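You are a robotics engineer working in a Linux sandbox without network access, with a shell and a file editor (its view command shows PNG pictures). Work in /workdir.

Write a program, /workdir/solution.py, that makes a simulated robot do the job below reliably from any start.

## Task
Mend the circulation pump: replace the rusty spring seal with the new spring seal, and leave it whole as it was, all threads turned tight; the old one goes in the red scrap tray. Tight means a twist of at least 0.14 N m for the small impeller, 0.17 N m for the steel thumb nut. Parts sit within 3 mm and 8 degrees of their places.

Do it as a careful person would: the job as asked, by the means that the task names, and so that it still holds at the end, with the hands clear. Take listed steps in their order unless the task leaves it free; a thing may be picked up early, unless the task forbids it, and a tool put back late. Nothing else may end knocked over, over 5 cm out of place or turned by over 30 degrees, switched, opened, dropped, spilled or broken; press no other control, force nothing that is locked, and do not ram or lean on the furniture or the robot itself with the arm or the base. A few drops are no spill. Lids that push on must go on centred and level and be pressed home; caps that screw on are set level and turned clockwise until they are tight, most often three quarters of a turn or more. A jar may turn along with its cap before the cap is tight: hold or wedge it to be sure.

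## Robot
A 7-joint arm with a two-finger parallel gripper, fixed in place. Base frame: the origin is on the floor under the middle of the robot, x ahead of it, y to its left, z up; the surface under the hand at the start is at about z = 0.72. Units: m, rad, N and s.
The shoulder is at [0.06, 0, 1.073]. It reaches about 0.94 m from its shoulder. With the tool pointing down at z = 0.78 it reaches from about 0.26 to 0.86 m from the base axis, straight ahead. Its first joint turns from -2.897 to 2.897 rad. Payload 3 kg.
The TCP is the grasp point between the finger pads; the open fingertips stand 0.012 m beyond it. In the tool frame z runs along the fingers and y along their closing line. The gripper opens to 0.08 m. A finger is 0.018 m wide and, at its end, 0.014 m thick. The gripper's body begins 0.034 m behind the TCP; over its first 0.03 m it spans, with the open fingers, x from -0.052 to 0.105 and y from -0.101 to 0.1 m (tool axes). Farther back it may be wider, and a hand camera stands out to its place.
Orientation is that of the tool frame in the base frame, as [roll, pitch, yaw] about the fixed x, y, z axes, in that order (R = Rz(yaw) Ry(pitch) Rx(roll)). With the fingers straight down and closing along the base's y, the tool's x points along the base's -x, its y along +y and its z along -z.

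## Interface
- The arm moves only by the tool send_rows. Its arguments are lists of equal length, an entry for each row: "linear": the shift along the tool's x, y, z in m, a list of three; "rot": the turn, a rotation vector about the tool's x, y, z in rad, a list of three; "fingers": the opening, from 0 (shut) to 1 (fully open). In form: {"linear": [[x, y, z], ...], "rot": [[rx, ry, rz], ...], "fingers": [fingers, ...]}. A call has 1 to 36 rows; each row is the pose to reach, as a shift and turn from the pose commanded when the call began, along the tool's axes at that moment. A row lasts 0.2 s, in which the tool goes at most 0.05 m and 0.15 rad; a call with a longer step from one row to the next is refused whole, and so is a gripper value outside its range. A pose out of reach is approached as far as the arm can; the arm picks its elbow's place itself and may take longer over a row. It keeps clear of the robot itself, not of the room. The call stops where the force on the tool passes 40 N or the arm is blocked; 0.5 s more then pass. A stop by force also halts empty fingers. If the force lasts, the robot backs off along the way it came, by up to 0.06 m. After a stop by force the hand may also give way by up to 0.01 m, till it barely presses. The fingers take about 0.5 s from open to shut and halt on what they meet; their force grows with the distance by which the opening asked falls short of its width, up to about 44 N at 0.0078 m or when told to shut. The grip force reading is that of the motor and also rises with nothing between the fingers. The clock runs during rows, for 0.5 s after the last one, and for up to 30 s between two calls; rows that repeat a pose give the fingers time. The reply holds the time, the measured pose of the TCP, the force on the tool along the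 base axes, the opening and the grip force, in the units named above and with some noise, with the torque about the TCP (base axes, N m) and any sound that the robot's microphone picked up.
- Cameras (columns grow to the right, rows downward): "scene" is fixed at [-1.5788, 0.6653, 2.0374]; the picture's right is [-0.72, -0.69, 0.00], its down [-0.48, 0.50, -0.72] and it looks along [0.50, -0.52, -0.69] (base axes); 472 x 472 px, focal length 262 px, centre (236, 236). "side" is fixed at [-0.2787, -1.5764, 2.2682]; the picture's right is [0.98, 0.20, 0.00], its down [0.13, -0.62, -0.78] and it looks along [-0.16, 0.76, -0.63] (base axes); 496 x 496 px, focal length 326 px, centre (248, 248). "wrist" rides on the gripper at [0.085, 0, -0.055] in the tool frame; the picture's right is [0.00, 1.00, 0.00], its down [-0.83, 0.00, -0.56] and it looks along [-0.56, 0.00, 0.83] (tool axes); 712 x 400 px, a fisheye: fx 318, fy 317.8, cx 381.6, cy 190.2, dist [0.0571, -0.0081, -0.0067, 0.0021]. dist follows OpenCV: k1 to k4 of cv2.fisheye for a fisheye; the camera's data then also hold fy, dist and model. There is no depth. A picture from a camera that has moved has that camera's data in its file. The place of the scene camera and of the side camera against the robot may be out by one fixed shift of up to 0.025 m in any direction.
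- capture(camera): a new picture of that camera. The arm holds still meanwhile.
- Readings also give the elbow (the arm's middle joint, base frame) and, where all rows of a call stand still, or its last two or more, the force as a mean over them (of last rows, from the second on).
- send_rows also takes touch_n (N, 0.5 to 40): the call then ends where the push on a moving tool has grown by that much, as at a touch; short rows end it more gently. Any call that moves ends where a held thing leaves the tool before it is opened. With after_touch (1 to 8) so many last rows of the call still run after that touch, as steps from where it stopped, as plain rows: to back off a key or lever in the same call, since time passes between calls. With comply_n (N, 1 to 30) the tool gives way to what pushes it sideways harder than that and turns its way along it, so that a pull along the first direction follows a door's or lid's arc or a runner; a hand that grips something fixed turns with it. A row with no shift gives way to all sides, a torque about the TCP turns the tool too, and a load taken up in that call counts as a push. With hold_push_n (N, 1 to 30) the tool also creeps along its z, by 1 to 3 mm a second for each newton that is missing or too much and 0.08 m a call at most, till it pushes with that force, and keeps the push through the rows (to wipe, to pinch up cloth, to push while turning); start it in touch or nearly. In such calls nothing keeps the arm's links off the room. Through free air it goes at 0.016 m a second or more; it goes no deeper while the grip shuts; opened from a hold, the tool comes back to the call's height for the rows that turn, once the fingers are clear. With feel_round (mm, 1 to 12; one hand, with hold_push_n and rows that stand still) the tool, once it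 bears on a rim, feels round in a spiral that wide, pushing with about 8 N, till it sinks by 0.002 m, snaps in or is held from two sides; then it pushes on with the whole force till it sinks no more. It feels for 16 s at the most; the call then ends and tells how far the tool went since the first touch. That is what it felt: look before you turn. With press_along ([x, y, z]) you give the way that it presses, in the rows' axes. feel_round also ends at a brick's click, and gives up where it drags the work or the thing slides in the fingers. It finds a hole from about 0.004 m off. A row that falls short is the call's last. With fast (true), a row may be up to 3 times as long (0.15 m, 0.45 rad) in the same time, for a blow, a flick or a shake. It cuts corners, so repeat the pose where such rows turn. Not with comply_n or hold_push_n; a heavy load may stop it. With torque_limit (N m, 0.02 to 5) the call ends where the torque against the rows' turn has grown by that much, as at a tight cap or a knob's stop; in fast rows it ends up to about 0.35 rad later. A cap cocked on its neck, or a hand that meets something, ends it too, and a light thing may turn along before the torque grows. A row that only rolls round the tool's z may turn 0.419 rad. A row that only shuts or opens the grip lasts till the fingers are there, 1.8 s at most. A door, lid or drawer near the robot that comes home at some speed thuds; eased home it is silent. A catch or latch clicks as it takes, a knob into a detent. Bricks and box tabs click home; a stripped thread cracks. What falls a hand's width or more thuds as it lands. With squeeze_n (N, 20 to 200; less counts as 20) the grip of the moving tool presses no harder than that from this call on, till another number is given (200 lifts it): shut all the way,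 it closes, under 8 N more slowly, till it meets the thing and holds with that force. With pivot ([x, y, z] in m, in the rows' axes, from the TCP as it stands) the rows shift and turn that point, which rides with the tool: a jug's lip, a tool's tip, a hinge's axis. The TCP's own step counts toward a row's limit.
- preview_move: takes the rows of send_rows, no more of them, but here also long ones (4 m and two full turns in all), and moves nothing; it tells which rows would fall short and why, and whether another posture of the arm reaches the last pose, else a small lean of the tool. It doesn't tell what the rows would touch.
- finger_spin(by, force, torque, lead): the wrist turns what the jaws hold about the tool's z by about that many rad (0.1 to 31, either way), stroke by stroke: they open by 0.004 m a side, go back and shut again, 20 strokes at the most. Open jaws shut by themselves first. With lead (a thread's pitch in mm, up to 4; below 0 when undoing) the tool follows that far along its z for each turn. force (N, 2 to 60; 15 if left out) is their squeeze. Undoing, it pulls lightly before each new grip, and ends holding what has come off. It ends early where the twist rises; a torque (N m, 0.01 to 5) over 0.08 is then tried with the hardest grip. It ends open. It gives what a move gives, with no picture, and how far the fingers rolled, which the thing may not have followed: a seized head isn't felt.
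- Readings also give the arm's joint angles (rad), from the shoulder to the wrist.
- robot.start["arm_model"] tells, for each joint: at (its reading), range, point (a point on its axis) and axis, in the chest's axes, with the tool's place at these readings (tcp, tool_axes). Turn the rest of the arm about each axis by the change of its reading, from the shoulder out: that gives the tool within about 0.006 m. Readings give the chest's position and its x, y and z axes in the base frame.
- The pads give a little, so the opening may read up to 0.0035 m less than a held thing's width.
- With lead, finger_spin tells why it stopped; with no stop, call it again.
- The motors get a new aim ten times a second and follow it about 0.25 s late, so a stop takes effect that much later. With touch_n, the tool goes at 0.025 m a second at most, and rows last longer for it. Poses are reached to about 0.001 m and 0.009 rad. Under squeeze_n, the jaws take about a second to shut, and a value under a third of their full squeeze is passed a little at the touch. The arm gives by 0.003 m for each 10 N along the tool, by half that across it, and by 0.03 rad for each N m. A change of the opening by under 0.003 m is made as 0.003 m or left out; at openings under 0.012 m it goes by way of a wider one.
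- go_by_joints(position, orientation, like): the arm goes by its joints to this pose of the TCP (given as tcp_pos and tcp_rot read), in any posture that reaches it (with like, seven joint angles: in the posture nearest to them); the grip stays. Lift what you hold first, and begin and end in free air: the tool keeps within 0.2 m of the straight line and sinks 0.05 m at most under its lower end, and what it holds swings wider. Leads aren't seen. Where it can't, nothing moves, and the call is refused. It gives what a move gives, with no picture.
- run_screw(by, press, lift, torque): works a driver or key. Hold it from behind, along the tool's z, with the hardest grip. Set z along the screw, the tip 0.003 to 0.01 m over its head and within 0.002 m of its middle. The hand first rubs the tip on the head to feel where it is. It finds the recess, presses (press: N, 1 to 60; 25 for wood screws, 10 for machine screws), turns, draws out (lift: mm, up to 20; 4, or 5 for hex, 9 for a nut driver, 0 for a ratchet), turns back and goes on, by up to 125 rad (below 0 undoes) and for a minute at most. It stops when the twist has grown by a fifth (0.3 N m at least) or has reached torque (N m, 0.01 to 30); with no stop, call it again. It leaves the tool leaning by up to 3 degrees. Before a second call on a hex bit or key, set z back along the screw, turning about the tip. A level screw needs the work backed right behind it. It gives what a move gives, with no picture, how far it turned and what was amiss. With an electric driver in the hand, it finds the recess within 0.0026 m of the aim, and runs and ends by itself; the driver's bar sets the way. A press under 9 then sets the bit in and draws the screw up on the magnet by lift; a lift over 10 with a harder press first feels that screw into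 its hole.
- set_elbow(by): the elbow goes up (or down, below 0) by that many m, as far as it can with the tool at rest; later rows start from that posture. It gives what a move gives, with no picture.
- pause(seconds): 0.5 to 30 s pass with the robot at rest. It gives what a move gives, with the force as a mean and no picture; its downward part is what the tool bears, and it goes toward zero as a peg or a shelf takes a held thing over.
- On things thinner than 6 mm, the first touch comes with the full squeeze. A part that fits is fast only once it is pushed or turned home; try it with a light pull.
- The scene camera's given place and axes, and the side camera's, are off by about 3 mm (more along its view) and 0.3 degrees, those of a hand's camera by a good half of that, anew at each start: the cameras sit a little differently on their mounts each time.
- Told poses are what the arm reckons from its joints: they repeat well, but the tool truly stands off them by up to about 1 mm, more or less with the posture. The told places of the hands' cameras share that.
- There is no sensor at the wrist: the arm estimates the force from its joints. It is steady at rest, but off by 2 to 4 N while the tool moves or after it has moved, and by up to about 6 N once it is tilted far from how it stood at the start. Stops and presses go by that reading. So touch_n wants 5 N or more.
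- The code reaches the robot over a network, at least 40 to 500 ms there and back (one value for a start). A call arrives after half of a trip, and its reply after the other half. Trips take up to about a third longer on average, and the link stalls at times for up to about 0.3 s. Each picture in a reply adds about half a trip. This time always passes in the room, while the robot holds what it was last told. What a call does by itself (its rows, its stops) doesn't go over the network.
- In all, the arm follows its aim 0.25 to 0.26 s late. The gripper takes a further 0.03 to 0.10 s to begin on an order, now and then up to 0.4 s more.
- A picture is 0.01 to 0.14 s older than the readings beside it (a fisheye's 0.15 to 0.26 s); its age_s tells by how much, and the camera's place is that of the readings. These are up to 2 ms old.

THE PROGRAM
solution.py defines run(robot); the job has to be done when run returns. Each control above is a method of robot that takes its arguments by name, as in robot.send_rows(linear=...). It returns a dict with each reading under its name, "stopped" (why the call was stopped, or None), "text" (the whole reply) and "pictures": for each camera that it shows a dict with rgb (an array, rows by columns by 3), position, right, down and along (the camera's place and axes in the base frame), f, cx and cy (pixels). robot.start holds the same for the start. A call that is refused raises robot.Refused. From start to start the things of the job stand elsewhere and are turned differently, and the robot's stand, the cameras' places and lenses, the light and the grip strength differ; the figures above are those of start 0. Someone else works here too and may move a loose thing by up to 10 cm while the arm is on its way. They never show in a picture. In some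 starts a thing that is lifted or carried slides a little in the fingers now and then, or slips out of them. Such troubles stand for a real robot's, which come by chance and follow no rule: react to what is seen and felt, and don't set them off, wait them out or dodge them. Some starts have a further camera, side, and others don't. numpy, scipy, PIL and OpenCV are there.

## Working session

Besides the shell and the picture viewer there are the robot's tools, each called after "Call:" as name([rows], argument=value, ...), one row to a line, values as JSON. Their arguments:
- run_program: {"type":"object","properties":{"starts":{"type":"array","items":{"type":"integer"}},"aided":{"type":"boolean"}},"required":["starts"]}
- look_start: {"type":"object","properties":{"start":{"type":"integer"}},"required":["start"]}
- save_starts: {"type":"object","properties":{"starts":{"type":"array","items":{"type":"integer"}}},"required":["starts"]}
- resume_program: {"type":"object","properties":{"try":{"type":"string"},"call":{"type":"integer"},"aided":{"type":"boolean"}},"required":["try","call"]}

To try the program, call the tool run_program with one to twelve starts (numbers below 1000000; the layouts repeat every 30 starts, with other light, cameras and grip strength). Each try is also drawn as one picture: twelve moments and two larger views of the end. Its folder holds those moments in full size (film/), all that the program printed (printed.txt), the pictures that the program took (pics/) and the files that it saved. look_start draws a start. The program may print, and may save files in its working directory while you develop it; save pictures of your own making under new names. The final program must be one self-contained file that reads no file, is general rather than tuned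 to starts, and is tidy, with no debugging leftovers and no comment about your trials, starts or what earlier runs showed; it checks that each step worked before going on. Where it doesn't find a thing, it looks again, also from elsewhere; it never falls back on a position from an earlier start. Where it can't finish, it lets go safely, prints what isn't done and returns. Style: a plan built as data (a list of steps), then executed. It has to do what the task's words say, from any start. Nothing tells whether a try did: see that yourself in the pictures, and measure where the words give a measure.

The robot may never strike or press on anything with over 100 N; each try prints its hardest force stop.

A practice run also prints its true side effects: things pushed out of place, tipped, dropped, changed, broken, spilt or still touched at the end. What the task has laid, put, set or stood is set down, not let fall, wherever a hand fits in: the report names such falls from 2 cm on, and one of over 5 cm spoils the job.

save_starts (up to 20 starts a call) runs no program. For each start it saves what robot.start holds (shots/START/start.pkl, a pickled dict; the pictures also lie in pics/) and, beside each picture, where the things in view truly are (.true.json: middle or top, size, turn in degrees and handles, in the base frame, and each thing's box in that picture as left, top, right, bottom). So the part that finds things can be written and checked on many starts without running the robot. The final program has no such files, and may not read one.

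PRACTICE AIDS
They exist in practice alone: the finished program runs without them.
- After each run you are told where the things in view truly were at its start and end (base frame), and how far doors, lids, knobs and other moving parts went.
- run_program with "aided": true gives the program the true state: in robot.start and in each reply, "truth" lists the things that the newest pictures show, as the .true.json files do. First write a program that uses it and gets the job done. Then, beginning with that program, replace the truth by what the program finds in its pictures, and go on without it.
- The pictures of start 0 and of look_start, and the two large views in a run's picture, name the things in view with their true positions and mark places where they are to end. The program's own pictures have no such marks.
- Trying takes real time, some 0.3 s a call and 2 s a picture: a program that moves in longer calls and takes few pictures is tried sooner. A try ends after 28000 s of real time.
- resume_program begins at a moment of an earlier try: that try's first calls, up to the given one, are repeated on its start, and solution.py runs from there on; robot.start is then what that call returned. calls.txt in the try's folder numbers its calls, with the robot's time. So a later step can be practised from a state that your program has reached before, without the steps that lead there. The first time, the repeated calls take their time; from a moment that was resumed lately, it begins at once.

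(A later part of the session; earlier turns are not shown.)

```bash
cd /workdir; sed -n 1,330p src/e_mechanic.py
```

```text
# ---------------------------------------------------------------- the work

@dataclass
class Hold:
    """How a part sits in the hand."""
    part: Part
    offset: np.ndarray       # its origin in the tool frame
    turn: float              # its yaw less the hand's
    tilt: float              # the hand's tilt at which it is upright
    lies: bool = False       # it will lie on its side when it is let go
    seen: np.ndarray = None  # its origin as the wrist camera makes it out


NUTS = ("left nut", "right nut", "rear nut")
KINDS = {**dict.fromkeys(NUTS, NUT), "housing": HOUSING, "wear ring": RING, "impeller": IMPELLER,
         "rusty seal": OLD_SEAL, "new seal": NEW_SEAL}


class Mechanic:
    """The skills that the plan is made of."""
    HOVER = 0.06
    TILTS = np.radians([0, -7, -14, -21, -30, -40, -52, 7, 14, 28])
    MARGINS = {0.0: 99, 0.003: 0.5, 0.006: 0.15, 0.012: 0.08}  # room round the hand, and the cost of lacking it
    LOOKOUTS = ((-0.02, 0.16, 0), (-0.02, -0.12, 0), (-0.02, 0.36, 0), (0.02, 0.1, -1), (0.02, -0.08, 1),
                (-0.08, 0.0, 0))

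    def __init__(self, robot):
        self.robot, self.arm = robot, Arm(robot)
        self.mount, self.parts = np.zeros(6), {}
        self.view = self.bench = self.hold = None
        self.shunned = []  # the hand's yaws and tilts that have led to trouble in this step

    # ------------------------------------------------------------ looking

    def look(self):
        picture = self.robot.capture(camera="wrist")["pictures"]["wrist"]
        self.view = View(picture, self.arm.tcp, self.arm.axes, self.arm.width, self.mount)
        return self.view

    def look_from(self, tcp, yaw, tilt=-0.3):
        """Looks from a place, or from as near to it as the arm reaches with ease."""
        while self.arm.stretch(tcp, tool_axes(yaw, tilt)) > 0.95:
            tcp = tcp - 0.01 * heading(self.arm.bearing(tcp))
        if self.bench:
            self.travel(tcp, yaw, tilt)
        else:
            self.arm.move(tcp, yaw, tilt)
        return self.look()

    def look_about(self, near=None):
        """Yields views of the table, first those of a likely place."""
        pump, (right, left) = self.bench.pump, self.bench.span
        likely = [] if near is None else [(*local(pump, near[:3])[:2], 0)]
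        for u, v, side in [*likely, *self.LOOKOUTS]:
            place = [np.clip(u, -0.1, 0.03), np.clip(v, right + 0.08, left - 0.13), 0.22]
            yield self.look_from(placed(pump, place), pump[3] + side * 1.3)

    def search(self, part, near=None):
        """Looks all over the table for a part that is not where it was expected."""
        part.fallen, best, pose = True, 0.0, None
        for view in self.look_about(near):
            part.pose = None
            self.bench.review(view)
            if score := self.bench.find(view, part, view.tcp, 0.26, least=best):
                best, pose = score, part.pose
            part.pose = pose
            if best > Bench.SURE and not tipped(pose):
                return
        if pose is None:
            raise Setback("a part is not to be seen on the table")

    def search_tray(self):
        if not any(self.bench.find_tray(view) for view in self.look_about(self.bench.tray)):
            raise Setback("the red tray is not to be seen")

    def find_pump(self):
        """Gives the pump's rough pose and a view of it from above."""
        arm, ahead = self.arm, self.arm.bearing(self.arm.tcp)
        for swing in (None, 0.0, 0.6, 1.2, 0.4, -0.4, -1.2):
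            if swing is None:
                view = self.look()
            else:
                view = self.look_from(arm.shoulder + 0.45 * heading(ahead + swing) + 0.03 * UP, ahead + swing, 0.0)
            pump, score = spot_pump(view, TABLE_GUESS)
            if score > 0.15:
                bearing = arm.bearing(pump)
                view = self.look_from(placed(np.array([*pump[:3], bearing]), [-0.07, -0.05, 0.35]), bearing)
                pump, score = spot_pump(view, TABLE_GUESS)
                if score > 0.3:
                    return pump, view
        raise Setback("the pump is not to be seen")

    # ------------------------------------------------------------ getting about

    def bulk(self, opening):
        """Points on the hand and under what it holds, in the tool frame."""
        hold, points = self.hold, [hand_points(opening)]
        for drum in hold.part.kind.shape if hold else ():
            rim = circle(drum.radius) + [drum.x, drum.y, max(drum.bottom, 0.004)]
            points.append(hold.offset + placed(np.array([0, 0, 0, hold.turn]), rim) @ tool_axes(0, hold.tilt))
        return np.concatenate(points)

    def travel(self, tcp, yaw, tilt=0.0, opening=None):
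        """Takes the hand up, across and down, high enough to clear everything on the way."""
        arm, bench = self.arm, self.bench
        heights = bench.heights([0.012])
        if apart(tcp, arm.aim) > 0.03:  # a loose part may have been moved into the way
            heights = np.maximum(heights, bench.level + HOUSING.height + 0.008)
        path = arm.path(tcp, yaw, tilt, 0.01)
        points = self.bulk(max(arm.opening, opening or 0))
        room = bench.clearance(heights, path[:, :3], tool_axes(path[:, 3], path[:, 4]), points)
        floor = (path[:, 2:3] - room).max() + 0.002
        if floor > arm.aim[2] + 0.001:
            arm.rise(floor)
        arm.move([*tcp[:2], max(tcp[2], floor)], yaw, tilt, opening, step=0.025 if self.hold else 0.047)
        if floor > tcp[2] + 0.001:
            arm.move(tcp, step=0.035)

    def turning_tilts(self, part, yaws, tilts):
        """The tilts to which the hand goes on from these, to turn a tipped part towards upright.

        A part that lies askew to the hand cannot be turned, only carried to a better place.
        """
        least, most, along = self.TILTS.min(), self.TILTS.max(), np.cos(yaws - part.pose[3])
        forward = along > 0 if lying(part.pose) and part.kind.one_way else tilts < (least + most) / 2
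        return np.where(lying(part.pose) & (abs(along) < 0.97), tilts, np.where(forward, most, least))

    def grips(self, part, yaws, tilts):
        """For yaws and tilts of the hand, the TCP from a part's foot and what speaks against holding it so."""
        arm, kind = self.arm, part.kind
        reach = -tool_axes(yaws, tilts) @ self.hold.offset if self.hold else kind.grip_height(tilts)[:, None] * UP
        costs = 0.3 * (tilts != 0) + 0.2 * abs(tilts)
        for yaw, tilt in self.shunned:
            costs += np.exp(-(wrap(yaws - yaw) / 0.3) ** 2 - ((tilts - tilt) / 0.1) ** 2)
        if not self.hold and tipped(part.pose):
            turns = self.turning_tilts(part, yaws, tilts) - tilts
            costs += 2 * np.minimum(np.pi / 2 - abs(turns), 1) ** 2
            costs -= 0.4 * (yaws == arm.yaw) * (abs(tilts - arm.tilt) < 0.01) * (apart(part.pose, arm.tcp) < 0.03)
            if lying(part.pose):
                costs += abs(np.sin(2 * (yaws - part.pose[3])))
                reach += np.sign(turns)[:, None] * kind.height / 2 * heading(yaws)
        if not self.hold and kind.keyed:
            costs += 99 * (abs(arm.turn_to(part.home, yaws + part.home[3] - part.pose[3])[1]) > arm.WRIST_LIMIT)
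        return reach, costs

    def choose_hand(self, part, feet, costs, tilts, shut=False):
        """The best foot for a part, and the hand's place, yaw and tilt to hold it there."""
        arm, bench = self.arm, self.bench
        count = 24 if len(feet) > 2 else 60
        yaws, tilts = (grid.ravel() for grid in np.meshgrid(arm.yaw + np.arange(count) * 2 * np.pi / count, tilts))
        axes, points = tool_axes(yaws, tilts), self.bulk(0.0 if shut else part.kind.opening)
        heights = bench.heights(self.MARGINS, part)
        reach, awkward = self.grips(part, yaws, tilts)
        best, choice = 90, None
        for index in np.argsort(costs)[:300]:
            if costs[index] + awkward.min() > best:
                break
            foot, tcps = feet[index], feet[index] + reach
            total = costs[index] + awkward + arm.effort(tcps, yaws, tilts)
            if self.hold and self.hold.lies:  # there is room to right it where its top points away from the pump
                total += 1 - heading(yaws + self.hold.turn) @ (foot - bench.pump[:3]) / apart(foot, bench.pump)
            if tilts.any():
                forearm = arm.shoulder + arm.wrist_centre(tcps, axes), axes_of([*foot, arm.bearing(foot)])
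                total += 3 * (tilts != 0) * (bench.clearance(heights, *forearm, arm.UNDER_FOREARM)[:, 0] < 0)
            hopeful = total < best
            cramped = bench.clearance(heights, tcps[hopeful], axes[hopeful], points) < 0
            total[hopeful] += cramped @ list(self.MARGINS.values())
            pick = np.argmin(total)
            if total[pick] < best:
                best, choice = total[pick], (foot, tcps[pick], yaws[pick], tilts[pick])
        if choice is None:
            raise Cramped("there is no room for the hand")
        return choice

    def hovers_over(self, tcp, yaw, tilt):
        arm = self.arm
        return apart(tcp, arm.tcp) < 0.015 and abs(wrap(yaw - arm.yaw)) < 0.05 and abs(tilt - arm.tilt) < 0.05

    # ------------------------------------------------------------ holding

    def grip(self, part):
        """Shuts the fingers on a part. Tells whether they have it."""
        arm, kind, pose = self.arm, part.kind, part.pose
        least, most = (kind.height, np.hypot(kind.width, kind.height)) if tipped(pose) else (kind.width, kind.width)
        arm.set_fingers(least - 0.008)
        if not least - 0.0038 < arm.width < most + 0.001:
            arm.set_fingers(kind.opening)
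            return False
        hold = Hold(part, (pose[:3] - arm.tcp) @ arm.axes * [1, 0, 1], pose[3] - arm.yaw, arm.tilt)
        if tipped(pose):
            hold.tilt = float(self.turning_tilts(part, arm.yaw, arm.tilt))
            hold.offset = -kind.grip_height(hold.tilt) * UP @ tool_axes(0, hold.tilt)
            hold.lies = pose[4] - abs(hold.tilt - arm.tilt) > 0.7
            if not lying(pose):
                hold.turn = np.pi * (hold.tilt < arm.tilt)
        self.hold, arm.load, part.pose = hold, least, None
        return True

    def held_pose(self, offset=None):
        offset = self.hold.offset if offset is None else offset
        return np.array([*(self.arm.tcp + self.arm.axes @ offset), self.arm.yaw + self.hold.turn])

    def let_go(self):
        part = self.hold.part
        part.pose, self.hold, self.arm.load = self.held_pose(), None, None
        self.arm.set_fingers(part.kind.opening)

    def note_hold(self):
        """Takes down how a part that was just gripped looks in the hand. Tells whether it sits well."""
        pose, match = self.bench.align(self.look(), self.hold.part.kind, self.held_pose(), 0.005)
        if match < 0.35 or apart(pose, self.held_pose()) > 0.003:
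            return False
        self.hold.seen, self.hold.turn = (pose[:3] - self.arm.tcp) @ self.arm.axes, pose[3] - self.arm.yaw
        return True

    def recheck_hold(self):
        """Measures how far the part has slid or turned in the fingers. Tells whether it still sits well."""
        hold, kind = self.hold, self.hold.part.kind
        before = self.held_pose(hold.seen)
        pose, match = fit(self.look(), kind.shape, before, 0.007, "zw" if kind.keyed else "z", 0.15)
        if match < 0.35:
            return False
        slide = (pose - before)[:3] @ self.arm.axes
        hold.offset, hold.seen, hold.turn = hold.offset + slide, hold.seen + slide, hold.turn + (pose - before)[3]
        return hold.offset[2] < kind.grip + 0.004

    def note_slip(self):
        """Gives up the hold of a part that has fallen, and finds it again."""
        part, where = self.hold.part, self.held_pose()
        self.hold, self.arm.load, part.fitted = None, None, False
        self.arm.move(self.arm.aim + 0.02 * UP, opening=part.kind.opening)
        if apart(where, part.home) < 0.02 and self.feel_top(part) > -0.001:
            part.fitted = True
        else:
            self.search(part, where)

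    # ------------------------------------------------------------ loose parts

    def pick_up(self, part):
        """Grips a loose part, with the hand tilted or a little high where there is no other way."""
        arm, bench, kind = self.arm, self.bench, part.kind
        fresh = False
        for _ in range(12):
            if part.pose is None:
                self.search(part)
            foot = bench.foot(part)
            _, tcp, yaw, tilt = self.choose_hand(part, [foot, foot + 0.003 * UP], [0.0, 1.0], self.TILTS)
            if fresh and self.hovers_over(tcp, yaw, tilt):
                arm.move(tcp + self.HOVER * UP, opening=kind.opening)
                arm.lower(tcp[2], slow=0.008)
                was_tipped = tipped(part.pose)
                if arm.tcp[2] < tcp[2] + 0.0025 and self.grip(part):
                    if was_tipped or self.note_hold():
                        part.fallen = was_tipped
                        self.draw_in()
                        return
                    self.let_go()
                self.shunned.append((yaw, tilt))
                arm.rise(tcp[2] + self.HOVER)
            else:
                self.travel(tcp + self.HOVER * UP, yaw, tilt, kind.opening)
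            fresh = part in bench.review(self.look())
            if not fresh:
                self.shunned.append((yaw, tilt))
                self.search(part, foot)
        raise Setback("a loose part cannot be gripped")

    def plan_drag(self, part):
        """The shut hand's place, yaw and tilt on top of a part, and a clear way to where it can be gripped."""
        bench, kind = self.bench, part.kind
        foot, top = bench.foot(part), kind.width if lying(part.pose) else kind.height
        part.pose = np.array([*foot, 0.0])
        aside = np.vstack([0 * UP, circle(0.005, 8), circle(0.009, 12)])
        feet = foot + aside + (top + FINGERTIP - kind.grip) * UP
        _, tcp, yaw, tilt = self.choose_hand(part, feet, 60 * apart(aside, [0, 0]), self.TILTS, shut=True)
        steps = np.arange(1, 13)[:, None, None] * circle(0.006)
        heights = bench.heights([0.0, kind.footprint - 0.005], part)
        room = bench.clearance(heights, tcp + steps.reshape(-1, 3), tool_axes(yaw, tilt), self.bulk(0.0))[:, 0]
        clear = (room > 0).reshape(steps.shape[:2]) & (bench.lookup(heights, foot + steps)[..., 1] < foot[2] + 0.001)
        clear &= (bench.support(foot + steps) == foot[2]) & (bench.lookup(bench.rim_gap, foot + steps) > 0.015)
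        goals = foot + steps[np.logical_and.accumulate(clear)]
        goal = self.choose_hand(part, goals + 0.003 * UP, 10 * apart(goals, foot), self.TILTS)[0]
        return tcp, yaw, tilt, (goal - foot) * [1, 1, 0]

    def drag_out(self, part):
        """Walks a part out of a corner under the shut fingertips, which twist to and fro so that it slides."""
        arm = self.arm
        self.search(part, part.pose)
        tcp, yaw, tilt, way = self.plan_drag(part)
        self.travel(tcp + self.HOVER * UP, yaw, tilt, 0.0)
        if arm.lower(tcp[2] - 0.005):
            start = arm.tcp - 0.001 * UP
            for count, shift in enumerate(np.linspace(0 * way, way, int(np.linalg.norm(way) / 0.001))):
                if arm.move(start + shift, yaw + 0.2 * (-1) ** count, touch_n=10):
                    break
        arm.rise(tcp[2] + self.HOVER)
        self.search(part, tcp + way)

    def draw_in(self):
        """Takes a part that was gripped near the table's edge further in, before it is lifted high."""
        arm, bench = self.arm, self.bench
        goals = arm.aim + 0.008 * UP + np.concatenate([circle(0.02), circle(0.04)])
        clear = bench.clearance(bench.heights([0.006]), goals, arm.axes, self.bulk(arm.width))[:, 0] > 0
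        gaps = bench.lookup(bench.rim_gap, goals) * clear
        if bench.lookup(bench.rim_gap, arm.aim) < min(0.05, gaps.max()):
            arm.rise(goals[0, 2])
            arm.move(goals[np.argmax(gaps)], step=0.005, touch_n=8)

    def set_down(self, spots):
        """Stands the held part on the best of the places that spots() gives, and looks where it is."""
        arm, bench, part = self.arm, self.bench, self.hold.part
        under = None
        for _ in range(8):
            feet, costs = spots()
            if under is not None:
                costs = costs - 0.03 * (apart(feet, under) < 0.006)
            foot, tcp, yaw, tilt = self.choose_hand(part, feet, costs, [self.hold.tilt])
            if under is not None and self.hovers_over(tcp, yaw, tilt):
                arm.move(tcp + self.HOVER * UP)
                arm.lower(tcp[2] - 0.005)
                if arm.tcp[2] < tcp[2] + 0.0075:
                    self.let_go()
                    part.pose[2] = foot[2]
                    arm.rise(tcp[2] + self.HOVER)
                    if part not in bench.review(self.look()):
                        self.search(part, foot)
                    return
                self.shunned.append((yaw, tilt))
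                arm.rise(tcp[2] + self.HOVER)
            else:
```

```bash
cd /workdir; sed -n 330,640p src/e_mechanic.py; cat src/f_plan.py
```

```text
            else:
                self.travel(tcp + self.HOVER * UP, yaw, tilt)
            bench.review(self.look())
            under = foot
        raise Setback("there is no place to set a part down")

    def put_aside(self):
        part = self.hold.part
        self.set_down(lambda: self.bench.free_spots(part, self.arm.shoulder))

    def tray_spots(self):
        """Places in the tray, which is looked for if it is not under the hand as expected."""
        if apart(self.view.tcp, self.bench.tray) < 0.04 and not self.bench.find_tray(self.view):
            self.search_tray()
        return self.bench.tray_spots()

    def pick_out(self, part):
        """Picks up a loose part. If it is hemmed in, its neighbours are moved, or else it is dragged out."""
        moved = [part]
        for _ in range(5):
            with suppress(Cramped):
                return self.pick_up(part)
            near = [other for other in self.bench.loose() if other not in moved
                    and apart(other.pose, part.pose) < (0.19 if other.kind is HOUSING else 0.06)]
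            if near:
                moved.append(min(near, key=lambda other: apart(other.pose, part.pose)))
                with suppress(Cramped):
                    self.pick_up(moved[-1])
                self.empty_hand()
            else:
                self.drag_out(part)
        return self.pick_up(part)

    def take(self, part):
        """Gets a part into the hand, from wherever it is."""
        if self.hold and self.hold.part is not part:
            self.put_aside()
        if part.fitted:
            self.take_off(part)
        elif not self.hold:
            self.pick_out(part)

    def take_straight(self, part):
        """Gets a part upright into an upright hand, by way of the table if it lies badly."""
        for _ in range(8):
            self.take(part)
            if self.hold.tilt == 0 and not part.fallen:
                return
            self.put_aside()
        raise Setback("a part cannot be stood upright")

    # ------------------------------------------------------------ at the pump

    def reach_round(self, part, way=0):
        """Puts the open fingers round a fitted part, with the wrist wound up for a turn that way."""
        arm, kind = self.arm, part.kind
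        tcp = part.pose[:3] + kind.grip * UP
        yaw = arm.yaw_for(tcp, -way * arm.SWING) if way else part.home[3]
        self.travel(tcp + 0.022 * UP, yaw, 0.0, kind.opening)
        arm.settle(tcp + 0.022 * UP)
        if arm.lower(tcp[2], slow=0.0) and arm.tcp[2] > tcp[2] + 0.002:
            raise Setback("something is in the way of the fingers")

    def feel_top(self, part):
        """Presses the fingertips on a part's place. Gives how far its top stands over where it belongs."""
        arm, kind = self.arm, part.kind
        tcp = part.home[:3] + (kind.height + FINGERTIP) * UP
        above = tcp + (kind.rest + 0.016) * UP
        self.travel(above, arm.yaw if kind.turns else part.home[3], 0.0, kind.feeler)
        arm.settle(above)
        arm.lower(tcp[2] - 0.004 - 0.0004 * kind.push, kind.push, slow=kind.rest + 0.014)
        height = arm.tcp[2] - tcp[2]
        part.pose = part.home + [0, 0, max(height, 0), 0]
        arm.rise(above[2])
        return height

    def unscrew(self, part):
        """Turns a part until a light pull lifts it off its thread."""
        arm, kind = self.arm, part.kind
        rise = kind.rest * arm.SWING / (np.pi * kind.turns)
        top = part.home[2] + kind.rest
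        self.reach_round(part, -1)
        for _ in range(int(2 * kind.rest / rise) + 3):
            left = top - part.pose[2]
            arm.stroke(-1, np.clip(left, 0, rise), kind.width - 0.008)
            part.pose, z = part.pose + [0, 0, np.clip(left, 0, rise), 0], arm.aim[2]
            if left < 1.3 * rise:
                if not self.grip(part):
                    raise Setback("the fingers have lost a threaded part")
                if not arm.rise(z + 0.007, step=0.0012, touch_n=7):
                    return
                arm.rise(z)
                self.let_go()
                part.pose[:2] = part.home[:2]
            arm.wind_up(-1, kind.opening)
        raise Setback("a thread does not come undone")

    def offer(self, part):
        """Lowers the held part onto its stud, shaft or seat until it rests there."""
        arm, kind, hold = self.arm, part.kind, self.hold
        above = part.home[:3] + (kind.entry + 0.012) * UP

        def hand():
            yaw = arm.yaw_for(above, -arm.SWING) if kind.turns else part.home[3] - kind.keyed * hold.turn
            return above - tool_axes(yaw) @ hold.offset, yaw

        def height():
            return self.held_pose()[2] - part.home[2] - kind.rest

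        self.travel(*hand())
        if not self.recheck_hold():
            return False
        arm.settle(*hand())
        arm.lower(arm.aim[2] - height() - 0.005, 7.0, slow=0.022)
        if height() > 0.002:
            self.recheck_hold()
        if height() > 0.002:
            arm.send([(0, 0, 0, 0, 0, 0, arm.opening)] * 3, hold_push_n=8, feel_round=4)
            arm.lower(arm.aim[2] - height() - 0.005, 7.0)
        return height() < 0.002

    def mount_part(self, part):
        """Fetches a loose part and brings it onto its place, still held."""
        for _ in range(4):
            self.take_straight(part)
            if self.hold.seen is not None and self.offer(part):
                return
            self.put_aside()
        raise Setback("a part does not go onto its place")

    # ------------------------------------------------------------ steps of the plan

    def survey(self):
        """Measures the pump, the camera's mounting and the table, and finds the tray and the new seal."""
        arm, self.bench = self.arm, None
        pump, first = self.find_pump()
        views = [self.look_from(placed(pump, [-0.08, 0.16, 0.38]), pump[3]), first]
        views += [self.look_from(placed(pump, [0, 0, 0.21]), pump[3] + turn, 0.0) for turn in (1.57, 0, -1.57)]
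        pump, self.mount, misses = calibrate(views, pump)
        if (misses < 2.5).sum() < 8:
            raise Setback("the pump's nuts are not seen clearly")
        top = NUT.seat + NUT.height + FINGERTIP
        arm.move(placed(pump, [*STUDS[0], top + 0.03]), opening=0.0)
        if not arm.lower(pump[2] + top - 0.012):
            raise Setback("no nut is felt where it is seen")
        pump[2] = arm.tcp[2] - top
        arm.move(arm.aim + 0.04 * UP, opening=NUT.opening)
        pump, self.mount, _ = calibrate(views, pump)

        bench = self.bench = Bench(pump, views)
        places = dict(zip(NUTS, STUDS))
        for name, kind in KINDS.items():
            home = np.array([*placed(pump, [*places.get(name, (0, 0)), kind.seat]), pump[3]])
            self.parts[name] = Part(kind, home) if kind is NEW_SEAL else Part(kind, home, home.copy())
        bench.parts, seal, housing = list(self.parts.values()), self.parts["new seal"], self.parts["housing"]
        seal.fitted = False
        if not any(bench.find_tray(view) for view in views[:2]):
            self.search_tray()
        if not any(bench.find(view, seal, view.tcp, 0.3) for view in views):
            self.search(seal)
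        feet, costs = bench.free_spots(housing, arm.shoulder)
        housing.spot = feet[np.argmin(costs)] if len(feet) else None

    def take_off(self, part):
        """Unscrews or lifts a part off the pump."""
        arm, kind = self.arm, part.kind
        if not part.fitted:
            return
        if kind.turns:
            self.unscrew(part)
        else:
            self.reach_round(part)
            if not self.grip(part):
                raise Setback("a part is not where it belongs")
        z = arm.aim[2]
        if arm.rise(part.home[2] + kind.grip + kind.entry + 0.008, step=0.004, touch_n=30):
            arm.rise(z, step=0.004)
            self.let_go()
            raise Setback("a part does not come off")
        part.fitted = False

    def park(self, part):
        """Stands a part on the table, out of the way, unless it has fallen there."""
        bench = self.bench
        if part.fitted or part.pose is None or part.pose[2] > bench.level + 0.02 or bench.in_tray(part.pose[:3]):
            self.take(part)
            self.put_aside()

    def scrap(self, part):
        """Stands a part in the red tray, unless it is seen there. If it fell in, it is lifted and set down."""
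        bench = self.bench
        for _ in range(4):
            inside = False
            if not self.hold and not part.fitted:
                self.search_tray()
                if not bench.find(self.view, part, bench.tray, 0.2):
                    self.search(part, part.pose)
                inside = bench.in_tray(part.pose[:3], -0.005)
            if inside and not part.fallen:
                return
            try:
                self.take_straight(part)
            except Cramped:
                if inside and not self.hold:
                    return
                raise
            self.set_down(self.tray_spots)
        raise Setback("the part is not in the tray")

    def put_on(self, part):
        """Puts a part in its place, and presses or screws it home."""
        arm, kind = self.arm, part.kind
        if not part.fitted:
            self.mount_part(part)
            if kind.turns:
                arm.rise(arm.aim[2] - 0.0007)
                arm.stroke(1, -0.0007, arm.opening)
            else:
                arm.lower(part.home[2] + self.hold.offset[2] - 0.003 - 0.0004 * kind.push, kind.push, slow=0.03)
            self.let_go()
            part.fitted, part.pose = True, np.array([*part.home[:2], part.pose[2], part.home[3]])
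        elif kind.turns:
            self.reach_round(part, 1)
        if kind.turns:
            self.run_down(part)
        if abs(self.feel_top(part)) > 0.0018:
            self.take_off(part)
            raise Setback("a part does not go home")

    def run_down(self, part):
        """Spins a part down its thread with a light grip, which slips once it is home."""
        arm, kind = self.arm, part.kind
        drop = kind.rest * arm.SWING / (np.pi * kind.turns)
        arm.move(part.pose[:3] + (kind.grip + kind.headroom) * UP)
        arm.wind_up(1, kind.opening)
        for left in range(int(np.ceil(kind.rest / drop)), 0, -1):
            step = np.clip(part.pose[2] - part.home[2], 0, drop)
            arm.stroke(1, -step, kind.width - 0.005, arm.ROLL_PER_ROW if left > 2 else arm.SLIDING_ROLL)
            part.pose = part.pose - [0, 0, step, 0]
            arm.wind_up(1, kind.opening)

    def resists(self, part):
        """Tells whether a threaded part holds against more than the twist that counts as tight."""
        arm = self.arm
        arm.set_fingers(part.kind.opening)
        arm.roll(0.1)
        arm.set_fingers(0.0)
        return arm.roll(0.3, 0.03, torque_limit=part.kind.twist + 0.03)

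    def tighten(self, part):
        """Turns a part with the hardest grip, which slips on it once it is tight, and tries it twice."""
        arm = self.arm
        self.reach_round(part, 1)
        for _ in range(5):
            arm.set_fingers(0.0)
            arm.roll(3.0, 0.12)
            tight = self.resists(part) and self.resists(part)
            arm.wind_up(1, part.kind.opening)
            if tight:
                return
        raise Setback("a thread does not come tight")

    def withdraw(self):
        """Lifts the hand clear, and checks that the pump is whole."""
        pump = self.bench.pump
        view = self.look_from(placed(pump, [0, 0, 0.25]), pump[3])
        if any(fit(view, NUT.shape, self.parts[nut].home, 0.002)[1] < 0.25 for nut in NUTS):
            raise Setback("the pump does not look whole")

    def empty_hand(self):
        if self.hold:
            self.put_aside()

    def stand_clear(self):
        """Lifts the hand clear. A part that is still in it is first stood on whatever is below."""
        if self.hold:
            self.arm.lower(self.bench.level)
            self.let_go()
        self.arm.rise(max(self.arm.aim[2], TABLE_GUESS + 0.25))

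    # ------------------------------------------------------------ carrying out

    def recover(self, setback):
        """Sees to a part that has slipped, or that the hand still holds on the pump."""
        if self.hold and isinstance(setback, Slipped):
            self.note_slip()
        elif self.hold and self.hold.part.fitted:
            self.arm.lower(self.hold.part.home[2] + self.hold.part.kind.grip)
            self.let_go()

    def perform(self, step):
        """Does a step, again after a setback. Tells whether it has worked out."""
        setback, self.shunned = None, []
        for _ in range(6):
            try:
                self.recover(setback)
                step.skill(self, *([self.parts[step.part]] if step.part else []))
                return True
            except Exception as error:  # whatever it is, the arm must not be left as it stands
                setback = error
                self.shunned.append((self.arm.yaw, self.arm.tilt))
                print(f"{step}: {setback}")
        return False
# ---------------------------------------------------------------- the plan

class Step(NamedTuple):
    skill: object
    part: str = ""

    def __str__(self):
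        return f"{self.skill.__name__.replace('_', ' ')} {self.part}".strip()


PLAN = [
    Step(Mechanic.survey),
    *(Step(skill, part) for part in (*NUTS, "housing", "wear ring", "impeller")
      for skill in (Mechanic.take_off, Mechanic.park)),
    Step(Mechanic.take_off, "rusty seal"),
    Step(Mechanic.scrap, "rusty seal"),
    Step(Mechanic.put_on, "new seal"),
    Step(Mechanic.put_on, "impeller"),
    Step(Mechanic.tighten, "impeller"),
    Step(Mechanic.put_on, "wear ring"),
    Step(Mechanic.put_on, "housing"),
    *(Step(Mechanic.put_on, nut) for nut in NUTS),
    *(Step(Mechanic.tighten, nut) for nut in NUTS),
    Step(Mechanic.scrap, "rusty seal"),
    Step(Mechanic.withdraw),
]
RETREAT = [Step(Mechanic.empty_hand), Step(Mechanic.stand_clear)]


def run(robot):
    mechanic = Mechanic(robot)
    for index, step in enumerate(PLAN):
        if not mechanic.perform(step):
            for way_out in RETREAT:
                mechanic.perform(way_out)
            print("Not done:", "; ".join(map(str, PLAN[index:])))
            return
    print("The pump is mended, and the rusty seal is in the scrap tray.")
```

```bash
cd /workdir; cat src/d_arm.py; cat ex19.py; cat dev_wrap.py
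```

```text
# ---------------------------------------------------------------- the arm

class Arm:
    """Moves the hand, and keeps track of the pose that the robot was last told.

    A row is a shift and a turn in the tool's axes, and an opening. The wrist angle is that of
    the last joint from the middle of its range, with the hand upright; it grows clockwise.
    """
    UPPER_ARM, FOREARM = 0.327, 0.393
    SWING, WRIST_LIMIT, STEEP = 2.45, 2.68, 0.33
    UNDER_FOREARM = np.array([(x, y, -0.095) for x in np.arange(-0.18, 0.06, 0.02) for y in np.arange(-3, 4) * 0.02])
    ROLL_PER_ROW, SLIDING_ROLL = 0.41, 0.16

    def __init__(self, robot):
        model = robot.start["arm_model"]
        self.robot, self.wrist_middle, self.wrist_bias = robot, np.mean(model["range"][-1]), None
        self.shoulder = np.add(robot.start["chest position"], model["point"][1])
        self.read(robot.start)
        self.aim_at_reading()
        self.opening, self.tilt = self.width, np.arctan2(-self.axes[2, 0], -self.axes[2, 2])
        self.load = None

    def read(self, reply):
        self.tcp = np.array(reply["tcp_pos"], float)
        self.axes = Rotation.from_euler("xyz", reply["tcp_rot"]).as_matrix()
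        self.width = reply["width"]
        plain = self.bearing(self.tcp) - np.arctan2(-self.axes[0, 1], self.axes[1, 1])
        if self.axes[2, 2] < -0.995 or self.wrist_bias is None:
            self.wrist_bias = reply["joint angles"][-1] - self.wrist_middle - plain
        self.wrist = wrap(plain + self.wrist_bias)

    def aim_at_reading(self):
        self.aim, self.aim_axes = self.tcp, self.axes
        self.yaw = np.arctan2(-self.axes[0, 1], self.axes[1, 1])

    def bearing(self, points):
        offset = np.asarray(points)[..., :2] - self.shoulder[:2]
        return np.arctan2(offset[..., 1], offset[..., 0])

    def turn_to(self, tcps, yaws):
        """The turn that brings the hand to a yaw at a place, and the wrist angle there."""
        unturned = self.wrist + wrap(self.bearing(tcps) - self.bearing(self.tcp))
        wrist = wrap(unturned + self.yaw - yaws)
        return unturned - wrist, wrist

    def yaw_for(self, tcp, wrist):
        """The yaw that the hand has at a place with this wrist angle."""
        return self.yaw + self.turn_to(tcp, self.yaw)[1] - wrist

    def wrist_centre(self, tcps, axes):
        """Where the forearm ends, from the shoulder, for poses of the tool."""
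        along = axes[..., 2]
        back = tcps - 0.207 * along - self.shoulder
        outward = back - (back * along).sum(-1, keepdims=True) * along
        return back - 0.088 * outward / np.linalg.norm(outward, axis=-1, keepdims=True)

    def stretch(self, tcps, axes):
        """The share of its length that the arm needs for poses of the tool."""
        return np.linalg.norm(self.wrist_centre(tcps, axes), axis=-1) / (self.UPPER_ARM + self.FOREARM)

    def effort(self, tcps, yaws, tilts):
        """What poses of the hand cost the arm: more near the ends of its joints, and 99 past them."""
        upper, fore, axes, steep = self.UPPER_ARM, self.FOREARM, tool_axes(yaws, tilts), abs(tilts) > self.STEEP
        turns, wrists = self.turn_to(tcps, yaws)
        centres = self.wrist_centre(tcps, axes)
        length = np.linalg.norm(centres, axis=-1)
        sag = np.arccos(np.minimum((length ** 2 + fore ** 2 - upper ** 2) / (2 * length * fore), 1))
        lean = np.arctan2((axes[..., 2] * heading(self.bearing(tcps))).sum(-1), -axes[..., 2, 2])
        bend = lean + sag - np.arccos(-centres[..., 2] / length)  # how far the hand is bent back from the forearm
        costs = 0.01 * abs(turns) + 0.1 * (abs(wrists) > self.SWING) + 1.0 * (bend > 0.33)
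        costs += 0.5 * (abs(wrists) + abs(tilts) > 2.6) * (tilts != 0) + 0.3 * (bend > -0.3) * steep
        stretch = np.maximum(length / (upper + fore), steep * self.stretch(tcps + 0.15 * UP, tool_axes(yaws)))
        return np.where((abs(wrists) < self.WRIST_LIMIT) & (stretch < 0.989), costs, 99)

    def send(self, rows, **options):
        """Runs one call. Tells whether it ended at the touch or the torque that was asked for."""
        rows = np.array(rows, float)
        reply = self.robot.send_rows(linear=rows[:, :3].tolist(), rot=rows[:, 3:6].tolist(),
                                     fingers=np.clip(rows[:, 6] / FULL_OPENING, 0, 1).tolist(), **options)
        self.read(reply)
        self.opening, stop = rows[-1, 6], reply["stopped"] or ""
        shift = self.aim_axes @ rows[-1, :3]
        if "row's line" in stop:
            self.aim = self.aim + shift * (shift @ (self.tcp - self.aim)) / (shift @ shift + 1e-12)
        elif stop or "hold_push_n" in options:
            self.aim_at_reading()
        else:
            self.aim = self.aim + shift
            self.aim_axes = self.aim_axes @ Rotation.from_rotvec(rows[-1, 3:6]).as_matrix()
            self.yaw = np.arctan2(-self.aim_axes[0, 1], self.aim_axes[1, 1])
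        if self.load and ("left the tool" in stop or self.width < self.load - 0.004):
            raise Slipped("the part has left the fingers")
        if np.linalg.norm(self.tcp - self.aim) > 0.012 or "out of reach" in reply["text"]:
            self.aim_at_reading()
            raise Setback("the arm has fallen short")
        if stop and "asked" not in stop and "hold_push_n" not in options:
            raise Setback(stop)
        return bool(stop)

    def path(self, tcp, yaw, tilt, step):
        """Poses [x, y, z, yaw, tilt] along a straight line from the present aim on.

        A steeply tilted hand is set upright while it turns, so that the wrist does not wind up.
        """
        start = np.array([*self.aim, self.yaw, self.tilt])
        goal = np.array([*tcp, self.yaw + (0 if yaw is None else self.turn_to(tcp, yaw)[0]),
                         self.tilt if tilt is None else tilt])
        detour = abs(goal[3] - start[3]) > 0.3 and max(abs(start[4]), abs(goal[4])) > self.STEEP
        poses = [start]
        for corner in [start * [1, 1, 1, 1, 0], goal * [1, 1, 1, 1, 0], goal] if detour else [goal]:
            way = corner - poses[-1]
            count = max(np.linalg.norm(way[:3]) / step, np.linalg.norm(way[3:]) / 0.125, 1)
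            poses += list(np.linspace(poses[-1], corner, int(np.ceil(count)) + 1)[1:])
        return np.array(poses)

    def move(self, tcp, yaw=None, tilt=None, opening=None, step=0.047, **options):
        """Goes along a straight line and comes to rest. Tells whether a touch ended the move."""
        path = self.path(tcp, yaw, tilt, step)
        path = np.vstack([path[1:], path[-1]])
        for poses in np.array_split(path, int(np.ceil(len(path) / 24))):
            turns = Rotation.from_matrix(self.aim_axes.T @ tool_axes(poses[:, 3], poses[:, 4])).as_rotvec()
            openings = np.full(len(poses), self.opening if opening is None else opening)
            try:
                if self.send(np.c_[(poses[:, :3] - self.aim) @ self.aim_axes, turns, openings], **options):
                    return True
            except Setback:
                self.tilt = np.arctan2(-self.axes[2, 0], -self.axes[2, 2])
                raise
            self.tilt = poses[-1, 4]
        if not options:
            self.ease_aim_to_reading()
        return False

    def ease_aim_to_reading(self):
        """Keeps the reckoned aim from drifting away from the robot's own."""
        off = Rotation.from_matrix(self.aim_axes.T @ self.axes).as_rotvec()
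        self.aim = self.aim + 0.3 * (self.tcp - self.aim)
        self.aim_axes = self.aim_axes @ Rotation.from_rotvec(0.3 * off).as_matrix()

    def settle(self, tcp, yaw=None):
        """Goes to a place in free air and trims away what it misses by."""
        self.move(tcp, yaw, 0.0)
        for _ in range(2):
            if apart(tcp, self.tcp) > 0.0005:
                self.move(self.aim + 0.7 * (tcp - self.tcp))

    def rise(self, z, **options):
        return self.move([*self.aim[:2], z], **options)

    def lower(self, z, force=6.0, slow=0.018):
        """Goes down by feel, the last stretch slowly. Tells whether a touch ended the move."""
        return any(self.move([*self.aim[:2], goal], step=step, touch_n=force)
                   for goal, step in ((z + slow, 0.005), (z, 0.0015)) if self.aim[2] > goal + 0.001)

    def set_fingers(self, opening, **options):
        self.send([(0, 0, 0, 0, 0, 0, opening)], **options)

    def roll_angles(self, angle, per_row):
        count = int(np.ceil(abs(angle) / per_row + 1e-6))
        return np.arange(1, count + 1) * angle / count

    def roll(self, angle, per_row=ROLL_PER_ROW, **options):
        """Turns the hand clockwise on the spot. Tells whether the torque ended the turn."""
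        return self.send([(0, 0, 0, 0, 0, a, self.opening) for a in self.roll_angles(angle, per_row)], **options)

    def stroke(self, way, rise, shut, per_row=ROLL_PER_ROW):
        """Grips, turns to the end of the wrist's swing and follows the thread."""
        angles = self.roll_angles(way * self.SWING - self.wrist, per_row)
        self.send([*((0, 0, 0, 0, 0, angle, shut) for angle in (0, *angles)), (0, 0, -rise, 0, 0, angles[-1], shut)])

    def wind_up(self, way, wide):
        """Opens the fingers and turns back to where a stroke that way begins."""
        angles = self.roll_angles(-way * self.SWING - self.wrist, self.ROLL_PER_ROW)
        self.send([(0, 0, 0, 0, 0, angle, wide) for angle in (0, *angles)])
def _ex(m):
    m.survey(); rng = np.random.default_rng(int(m.bench.pump[0] * 1e7) % 100000); b = m.bench; arm = m.arm
    def mid(m, part): m.take_straight(part); m.set_down(m.tray_spots)
    def dump(m, part):
        m.take_straight(part); m.search_tray(); k = part.kind
        at = rng.choice([-1, 1], 2) * (TRAY_HALF - 0.005 - k.footprint - rng.uniform(0, 0.008, 2))
        foot = placed(b.tray, [*at, 0.0295])
        _, tcp, yaw, tilt = m.choose_hand(part, [foot + 0.004 * UP], [0.0], [0.0])
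        m.travel(tcp + 0.03 * UP, yaw, tilt); arm.lower(tcp[2] - 0.003); m.let_go(); arm.rise(tcp[2] + 0.06); m.search(part, foot)
        print("tray", _name(part), np.round(local(b.tray, part.pose[:3]) * 1000), np.degrees(part.pose[4:]).round(), end=" ")
    def jig(m, part):
        m.take_straight(part); hold = m.hold
        for _ in range(30):
            at = placed(b.pump, rng.uniform(0.072, 0.1) * heading(rng.uniform(-np.pi, np.pi))); at[2] = b.support(at)
            if b.lookup(b.rim_gap, at) < 0.03 or b.lookup(b.heights([0.015]), at)[0] > b.level + 0.01: continue
            m.hold = None; part.pose = np.array([*at, 0])
            try: m.choose_hand(part, [at, at + 0.003 * UP], [0.0, 1.0], m.TILTS); continue
            except Cramped: pass
            try: m.plan_drag(part); break
            except Cramped: pass
        m.hold, part.pose = hold, None
        hs = np.arange(0, 0.16, 0.01)
        foot, tcp, yaw, tilt = m.choose_hand(part, at + hs[:, None] * UP, 20 * hs, [0.0])
        m.travel(tcp + 0.03 * UP, yaw, tilt); arm.lower(tcp[2] - 0.003); m.let_go(); arm.rise(tcp[2] + 0.06); m.search(part, foot)
        print("jig", _name(part), np.round(local(b.pump, foot) * 1000), np.round(local(b.pump, part.pose[:3]) * 1000), np.degrees(part.pose[4:]).round(), end=" ")
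    def get(m, part):
        t, tray = _S["t"], b.tray.copy(); m.take_straight(part); print("got it", round(_S["t"] - t), "s; tray moved", round(apart(tray, b.tray) * 1000))
    for skill, name in [(mid, "new seal"), (dump, "left nut"), (get, "left nut"), *[(jig, "left nut"), (get, "left nut")] * 4]:
        _log(f"==== {skill.__name__} {name}")
        if not m.perform(Step(skill, name)): return
    m.put_aside()
EXPERIMENT = _ex


# ================================================================ development only
import pickle as _pickle, functools as _ft, time as _time, traceback as _tb, os as _os
_LOG = open("log.txt", "w")
_S = dict(n=0, t=0.0, depth=0, truth=None, m=None, views={})
def _log(s):
    _LOG.write(f"{_S['n']:4d} {_S['t']:6.1f} " + "  " * _S["depth"] + s + "\n"); _LOG.flush()
def _mm(a): return str(np.round(np.asarray(a, float) * 1000, 1).tolist()).replace(" ", "")
def _name(part):
    return next((k for k, v in _S["m"].parts.items() if v is part), "?")
_TN = {"nut": "nut", "housing": "housing", "wear ring": "wear", "impeller": "impeller", "rusty seal": "rusty", "new seal": "new"}
def _true(part, near):
    if not _S["truth"] or near is None: return ""
    key = next(v for k, v in _TN.items() if k in _name(part))
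    c = [t for t in _S["truth"] if key in t["name"] and "centre" in t]
    if not c: return " (no truth)"
    t = min(c, key=lambda t: np.linalg.norm(np.array(t["centre"][:2]) - near[:2]))
    p = np.array([*t["centre"][:2], t["foot_top_z"][0]]); y = ""
    if key == "housing":
        p += 0.0035 * heading(np.radians(t["yaw"] + 90)); y = f" dyaw {np.degrees(wrap(near[3] - np.radians(t['yaw'] + 90))):.1f}"
    return f" est-true {_mm(near[:3] - p)} tilt {t['tilt']} yaw {t['yaw']}{y}"
DROP = dict(per_m=0.0, most=0, rng=None, only=None)
def _maybe_drop(name, kw):
    m = _S["m"]
    if name != "send_rows" or not DROP["most"] or m is None or not m.hold or not m.arm.load or m.hold.part.fitted: return False
    if DROP["only"] and not any(k in _name(m.hold.part) for k in DROP["only"]): return False
    if DROP["rng"] is None: DROP["rng"] = np.random.default_rng(int(m.bench.pump[0] * 1e7) % 100000 + DROP.get("seed", 0))
    steps = np.linalg.norm(np.diff(np.vstack([[0, 0, 0], kw["linear"]]), axis=0), axis=1)
    hit = np.flatnonzero(DROP["rng"].random(len(steps)) < DROP["per_m"] * steps)
    if not len(hit): return False
    k = hit[0]; DROP["most"] -= 1
    for key in ("linear", "rot", "fingers"): kw[key] = list(kw[key][:k + 3])
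    kw["fingers"][min(k + 1, len(kw["fingers"]) - 1):] = [(m.arm.load + 0.008) / 0.08] * (len(kw["fingers"]) - min(k + 1, len(kw["fingers"]) - 1))
    at = m.arm.aim + m.arm.aim_axes @ np.array(kw["linear"][k]); _S["drop"] = local(m.bench.pump, at + m.arm.aim_axes @ m.hold.offset)
    _log(f"DROP {_name(m.hold.part)} at {_mm(_S['drop'])}"); return True
class _Proxy:
    def __init__(s, r): s._r = r; s.start = r.start; s.Refused = r.Refused
    def __getattr__(s, name):
        def call(**kw):
            cut = _maybe_drop(name, kw)
            try: rep = getattr(s._r, name)(**kw)
            except s.Refused as e:
                _S["n"] += 1; _log(f"!! REFUSED {name} {e}"); raise
            _S["n"] += 1
            if cut and not rep["stopped"]: rep = dict(rep, stopped="DROP: the held thing left the tool")
            if name == "capture":
                _S["truth"] = rep.get("truth"); a = _S["m"].arm
                _S["views"][_S["n"]] = dict(tcp=a.tcp, axes=a.axes, width=a.width, mount=_S["m"].mount, truth=rep.get("truth"), cam={k: v for k, v in rep["pictures"]["wrist"].items() if k != "rgb"})
                _pickle.dump(_S["views"], open("views.pkl", "wb")); _log("picture")
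            else:
                _S["t"] = rep["time_s"]; o = {k: v for k, v in kw.items() if k not in ("linear", "rot", "fingers")}
                extra = [l for l in rep["text"].split("\n") if "reach" in l or "felt" in l or "feel" in l]
                _log(f". {len(kw.get('linear', []))}r d{_mm(kw['linear'][-1]) if 'linear' in kw else ''} rz{kw['rot'][-1][2] if 'rot' in kw else 0:.2f} f{kw['fingers'][-1] * 80 if 'fingers' in kw else 0:.0f} {o or ''} -> {_mm(rep['tcp_pos'])} w{rep['width'] * 1000:.1f} g{rep['grip_force']:.0f} F{np.round(rep['wrist_force']).astype(int).tolist()} Tz{rep['ft_torque'][2]:.2f} J7 {rep['joint angles'][6] + .785:.2f}"
                     + (f" STOP {rep['stopped'][:70]}" if rep["stopped"] else "") + (f" HEARD {rep['heard']}" if rep.get("heard") else "") + (f" {extra}" if extra and not rep["stopped"] or "feel_round" in kw else ""))
            return rep
        return call
def _wrap(cls, name):
    f = getattr(cls, name)
    @_ft.wraps(f)
    def g(self, *a, **k):
        part = next((x for x in a if isinstance(x, Part)), None) or (getattr(self, "hold", None) and self.hold.part)
        _log(f"> {name} {_name(part) if part else ''}"); _S["depth"] += 1
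        try: r = f(self, *a, **k)
        except Exception as e:
            _S["depth"] -= 1; _log(f"!! {name}: {type(e).__name__} {e}"); raise
        _S["depth"] -= 1; m = _S["m"]; s = ""
        if name == "choose_hand": s = f"uv {_mm(local(m.bench.pump, r[0]))} yaw {np.degrees(wrap(r[2] - m.bench.pump[3])):.0f} tilt {np.degrees(r[3]):.0f}"
        elif name in ("note_hold", "recheck_hold"): s = f"{r} offset {_mm(m.hold.offset)} seen {_mm(m.hold.seen) if m.hold.seen is not None else None} turn {np.degrees(wrap(m.hold.turn)):.1f}" + _true(part, m.held_pose())
        elif name == "plan_drag": s = f"aside {_mm(r[0] - part.pose[:3])} tilt {np.degrees(r[2]):.0f} way {_mm(r[3])}"
        elif name == "feel_top": s = f"{r * 1000:.1f} mm"
        elif name == "review": s = "; ".join(f"{_name(p)} {_mm(local(m.bench.pump, p.pose[:3]))}{np.degrees(p.pose[3:]).round() if tipped(p.pose) else ''}" + _true(p, p.pose) for p in r)
        elif name == "search": s = _mm(local(m.bench.pump, part.pose[:3])) + str(np.degrees(part.pose[3:]).round()) + _true(part, part.pose)
        elif name == "offer": s = f"{r} h {_mm(m.held_pose()[:3] - part.home[:3])}"
        elif name == "survey":
            s = f"pump {_mm(m.bench.pump[:3])} {np.degrees(m.bench.pump[3]):.1f} mount {_mm(m.mount)} span {_mm(m.bench.span)} tray {_mm(local(m.bench.pump, m.bench.tray[:3]))} seal {_mm(local(m.bench.pump, m.parts['new seal'].pose[:3]))} housing spot {_mm(local(m.bench.pump, m.parts['housing'].spot))}"
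        elif r is not None and not isinstance(r, tuple): s = str(r)
        if s: _log(f"< {name} {s}")
        return r
    setattr(cls, name, g)
_steps = [(s.skill.__name__, s.part) for s in PLAN]
for _n in ("survey find_pump search search_tray choose_hand note_hold recheck_hold note_slip pick_up pick_out plan_drag drag_out draw_in set_down feel_top unscrew offer "
           "take_off park scrap put_on run_down resists tighten withdraw").split(): _wrap(Mechanic, _n)
_wrap(Bench, "review")
PLAN = [Step(getattr(Mechanic, n), p) for n, p in _steps]
_KN = {k: v for k, v in globals().items() if isinstance(v, Kind)}
def _save(m, index):
    if m.bench is None or m.hold: return
    b = {k: v for k, v in vars(m.bench).items() if k not in ("parts", "flat", "cells", "backdrop", "rim_gap")}
    b["backdrop"], b["rim_gap"] = np.float32(m.bench.backdrop), np.float32(m.bench.rim_gap)
    st = dict(index=index, call=_S["n"], mount=m.mount, arm={k: v for k, v in vars(m.arm).items() if k != "robot"}, bench=b if index <= 1 else {"tray": m.bench.tray},
              parts={n: dict(home=p.home, pose=p.pose, fitted=p.fitted, fallen=p.fallen, spot=p.spot) for n, p in m.parts.items()})
    _S.setdefault("states", {})[index] = _pickle.loads(_pickle.dumps(st)); _pickle.dump(_S["states"], open("states.pkl", "wb"))
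def _load(robot, folder, index):
    states = _pickle.load(open(f"/workdir/runs/{folder}/states.pkl", "rb")); st = states[index]
    m = Mechanic.__new__(Mechanic); m.robot, m.mount, m.hold, m.shunned = robot, st["mount"], None, []
    m.arm = Arm.__new__(Arm); vars(m.arm).update(st["arm"], robot=robot)
    b = m.bench = Bench.__new__(Bench); vars(b).update(states[1]["bench"]); b.tray = st["bench"]["tray"]
    b.flat = b.CORNER + b.CELL * np.stack([*np.indices(b.SIZE), np.zeros(b.SIZE)], -1); b.cells = placed(b.pump, b.flat)
    m.parts = {n: Part(KINDS[n], **p) for n, p in st["parts"].items()}; b.parts = list(m.parts.values())
    m.view = type("V", (), dict(tcp=np.zeros(3)))
    _S["n"] = st["call"]; _S["states"] = {k: v for k, v in states.items() if k <= index}
    return m
def run(robot):
    robot = _Proxy(robot); first = RESUME[1] if RESUME else 0
    m = _S["m"] = _load(robot, *RESUME) if RESUME else Mechanic(robot)
    try:
        if EXPERIMENT: return EXPERIMENT(m)
        for index, step in list(enumerate(PLAN))[first:LAST]:
            _log(f"==== {index} {step}"); _save(m, index)
            if not m.perform(step):
                [m.perform(s) for s in RETREAT]; print("Not done from", index, step); return
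        _save(m, index + 1); print(f"done, {_S['t']:.0f} s, cpu {_time.process_time():.0f}")
    except Exception:
        print(_tb.format_exc()[-1500:])
```

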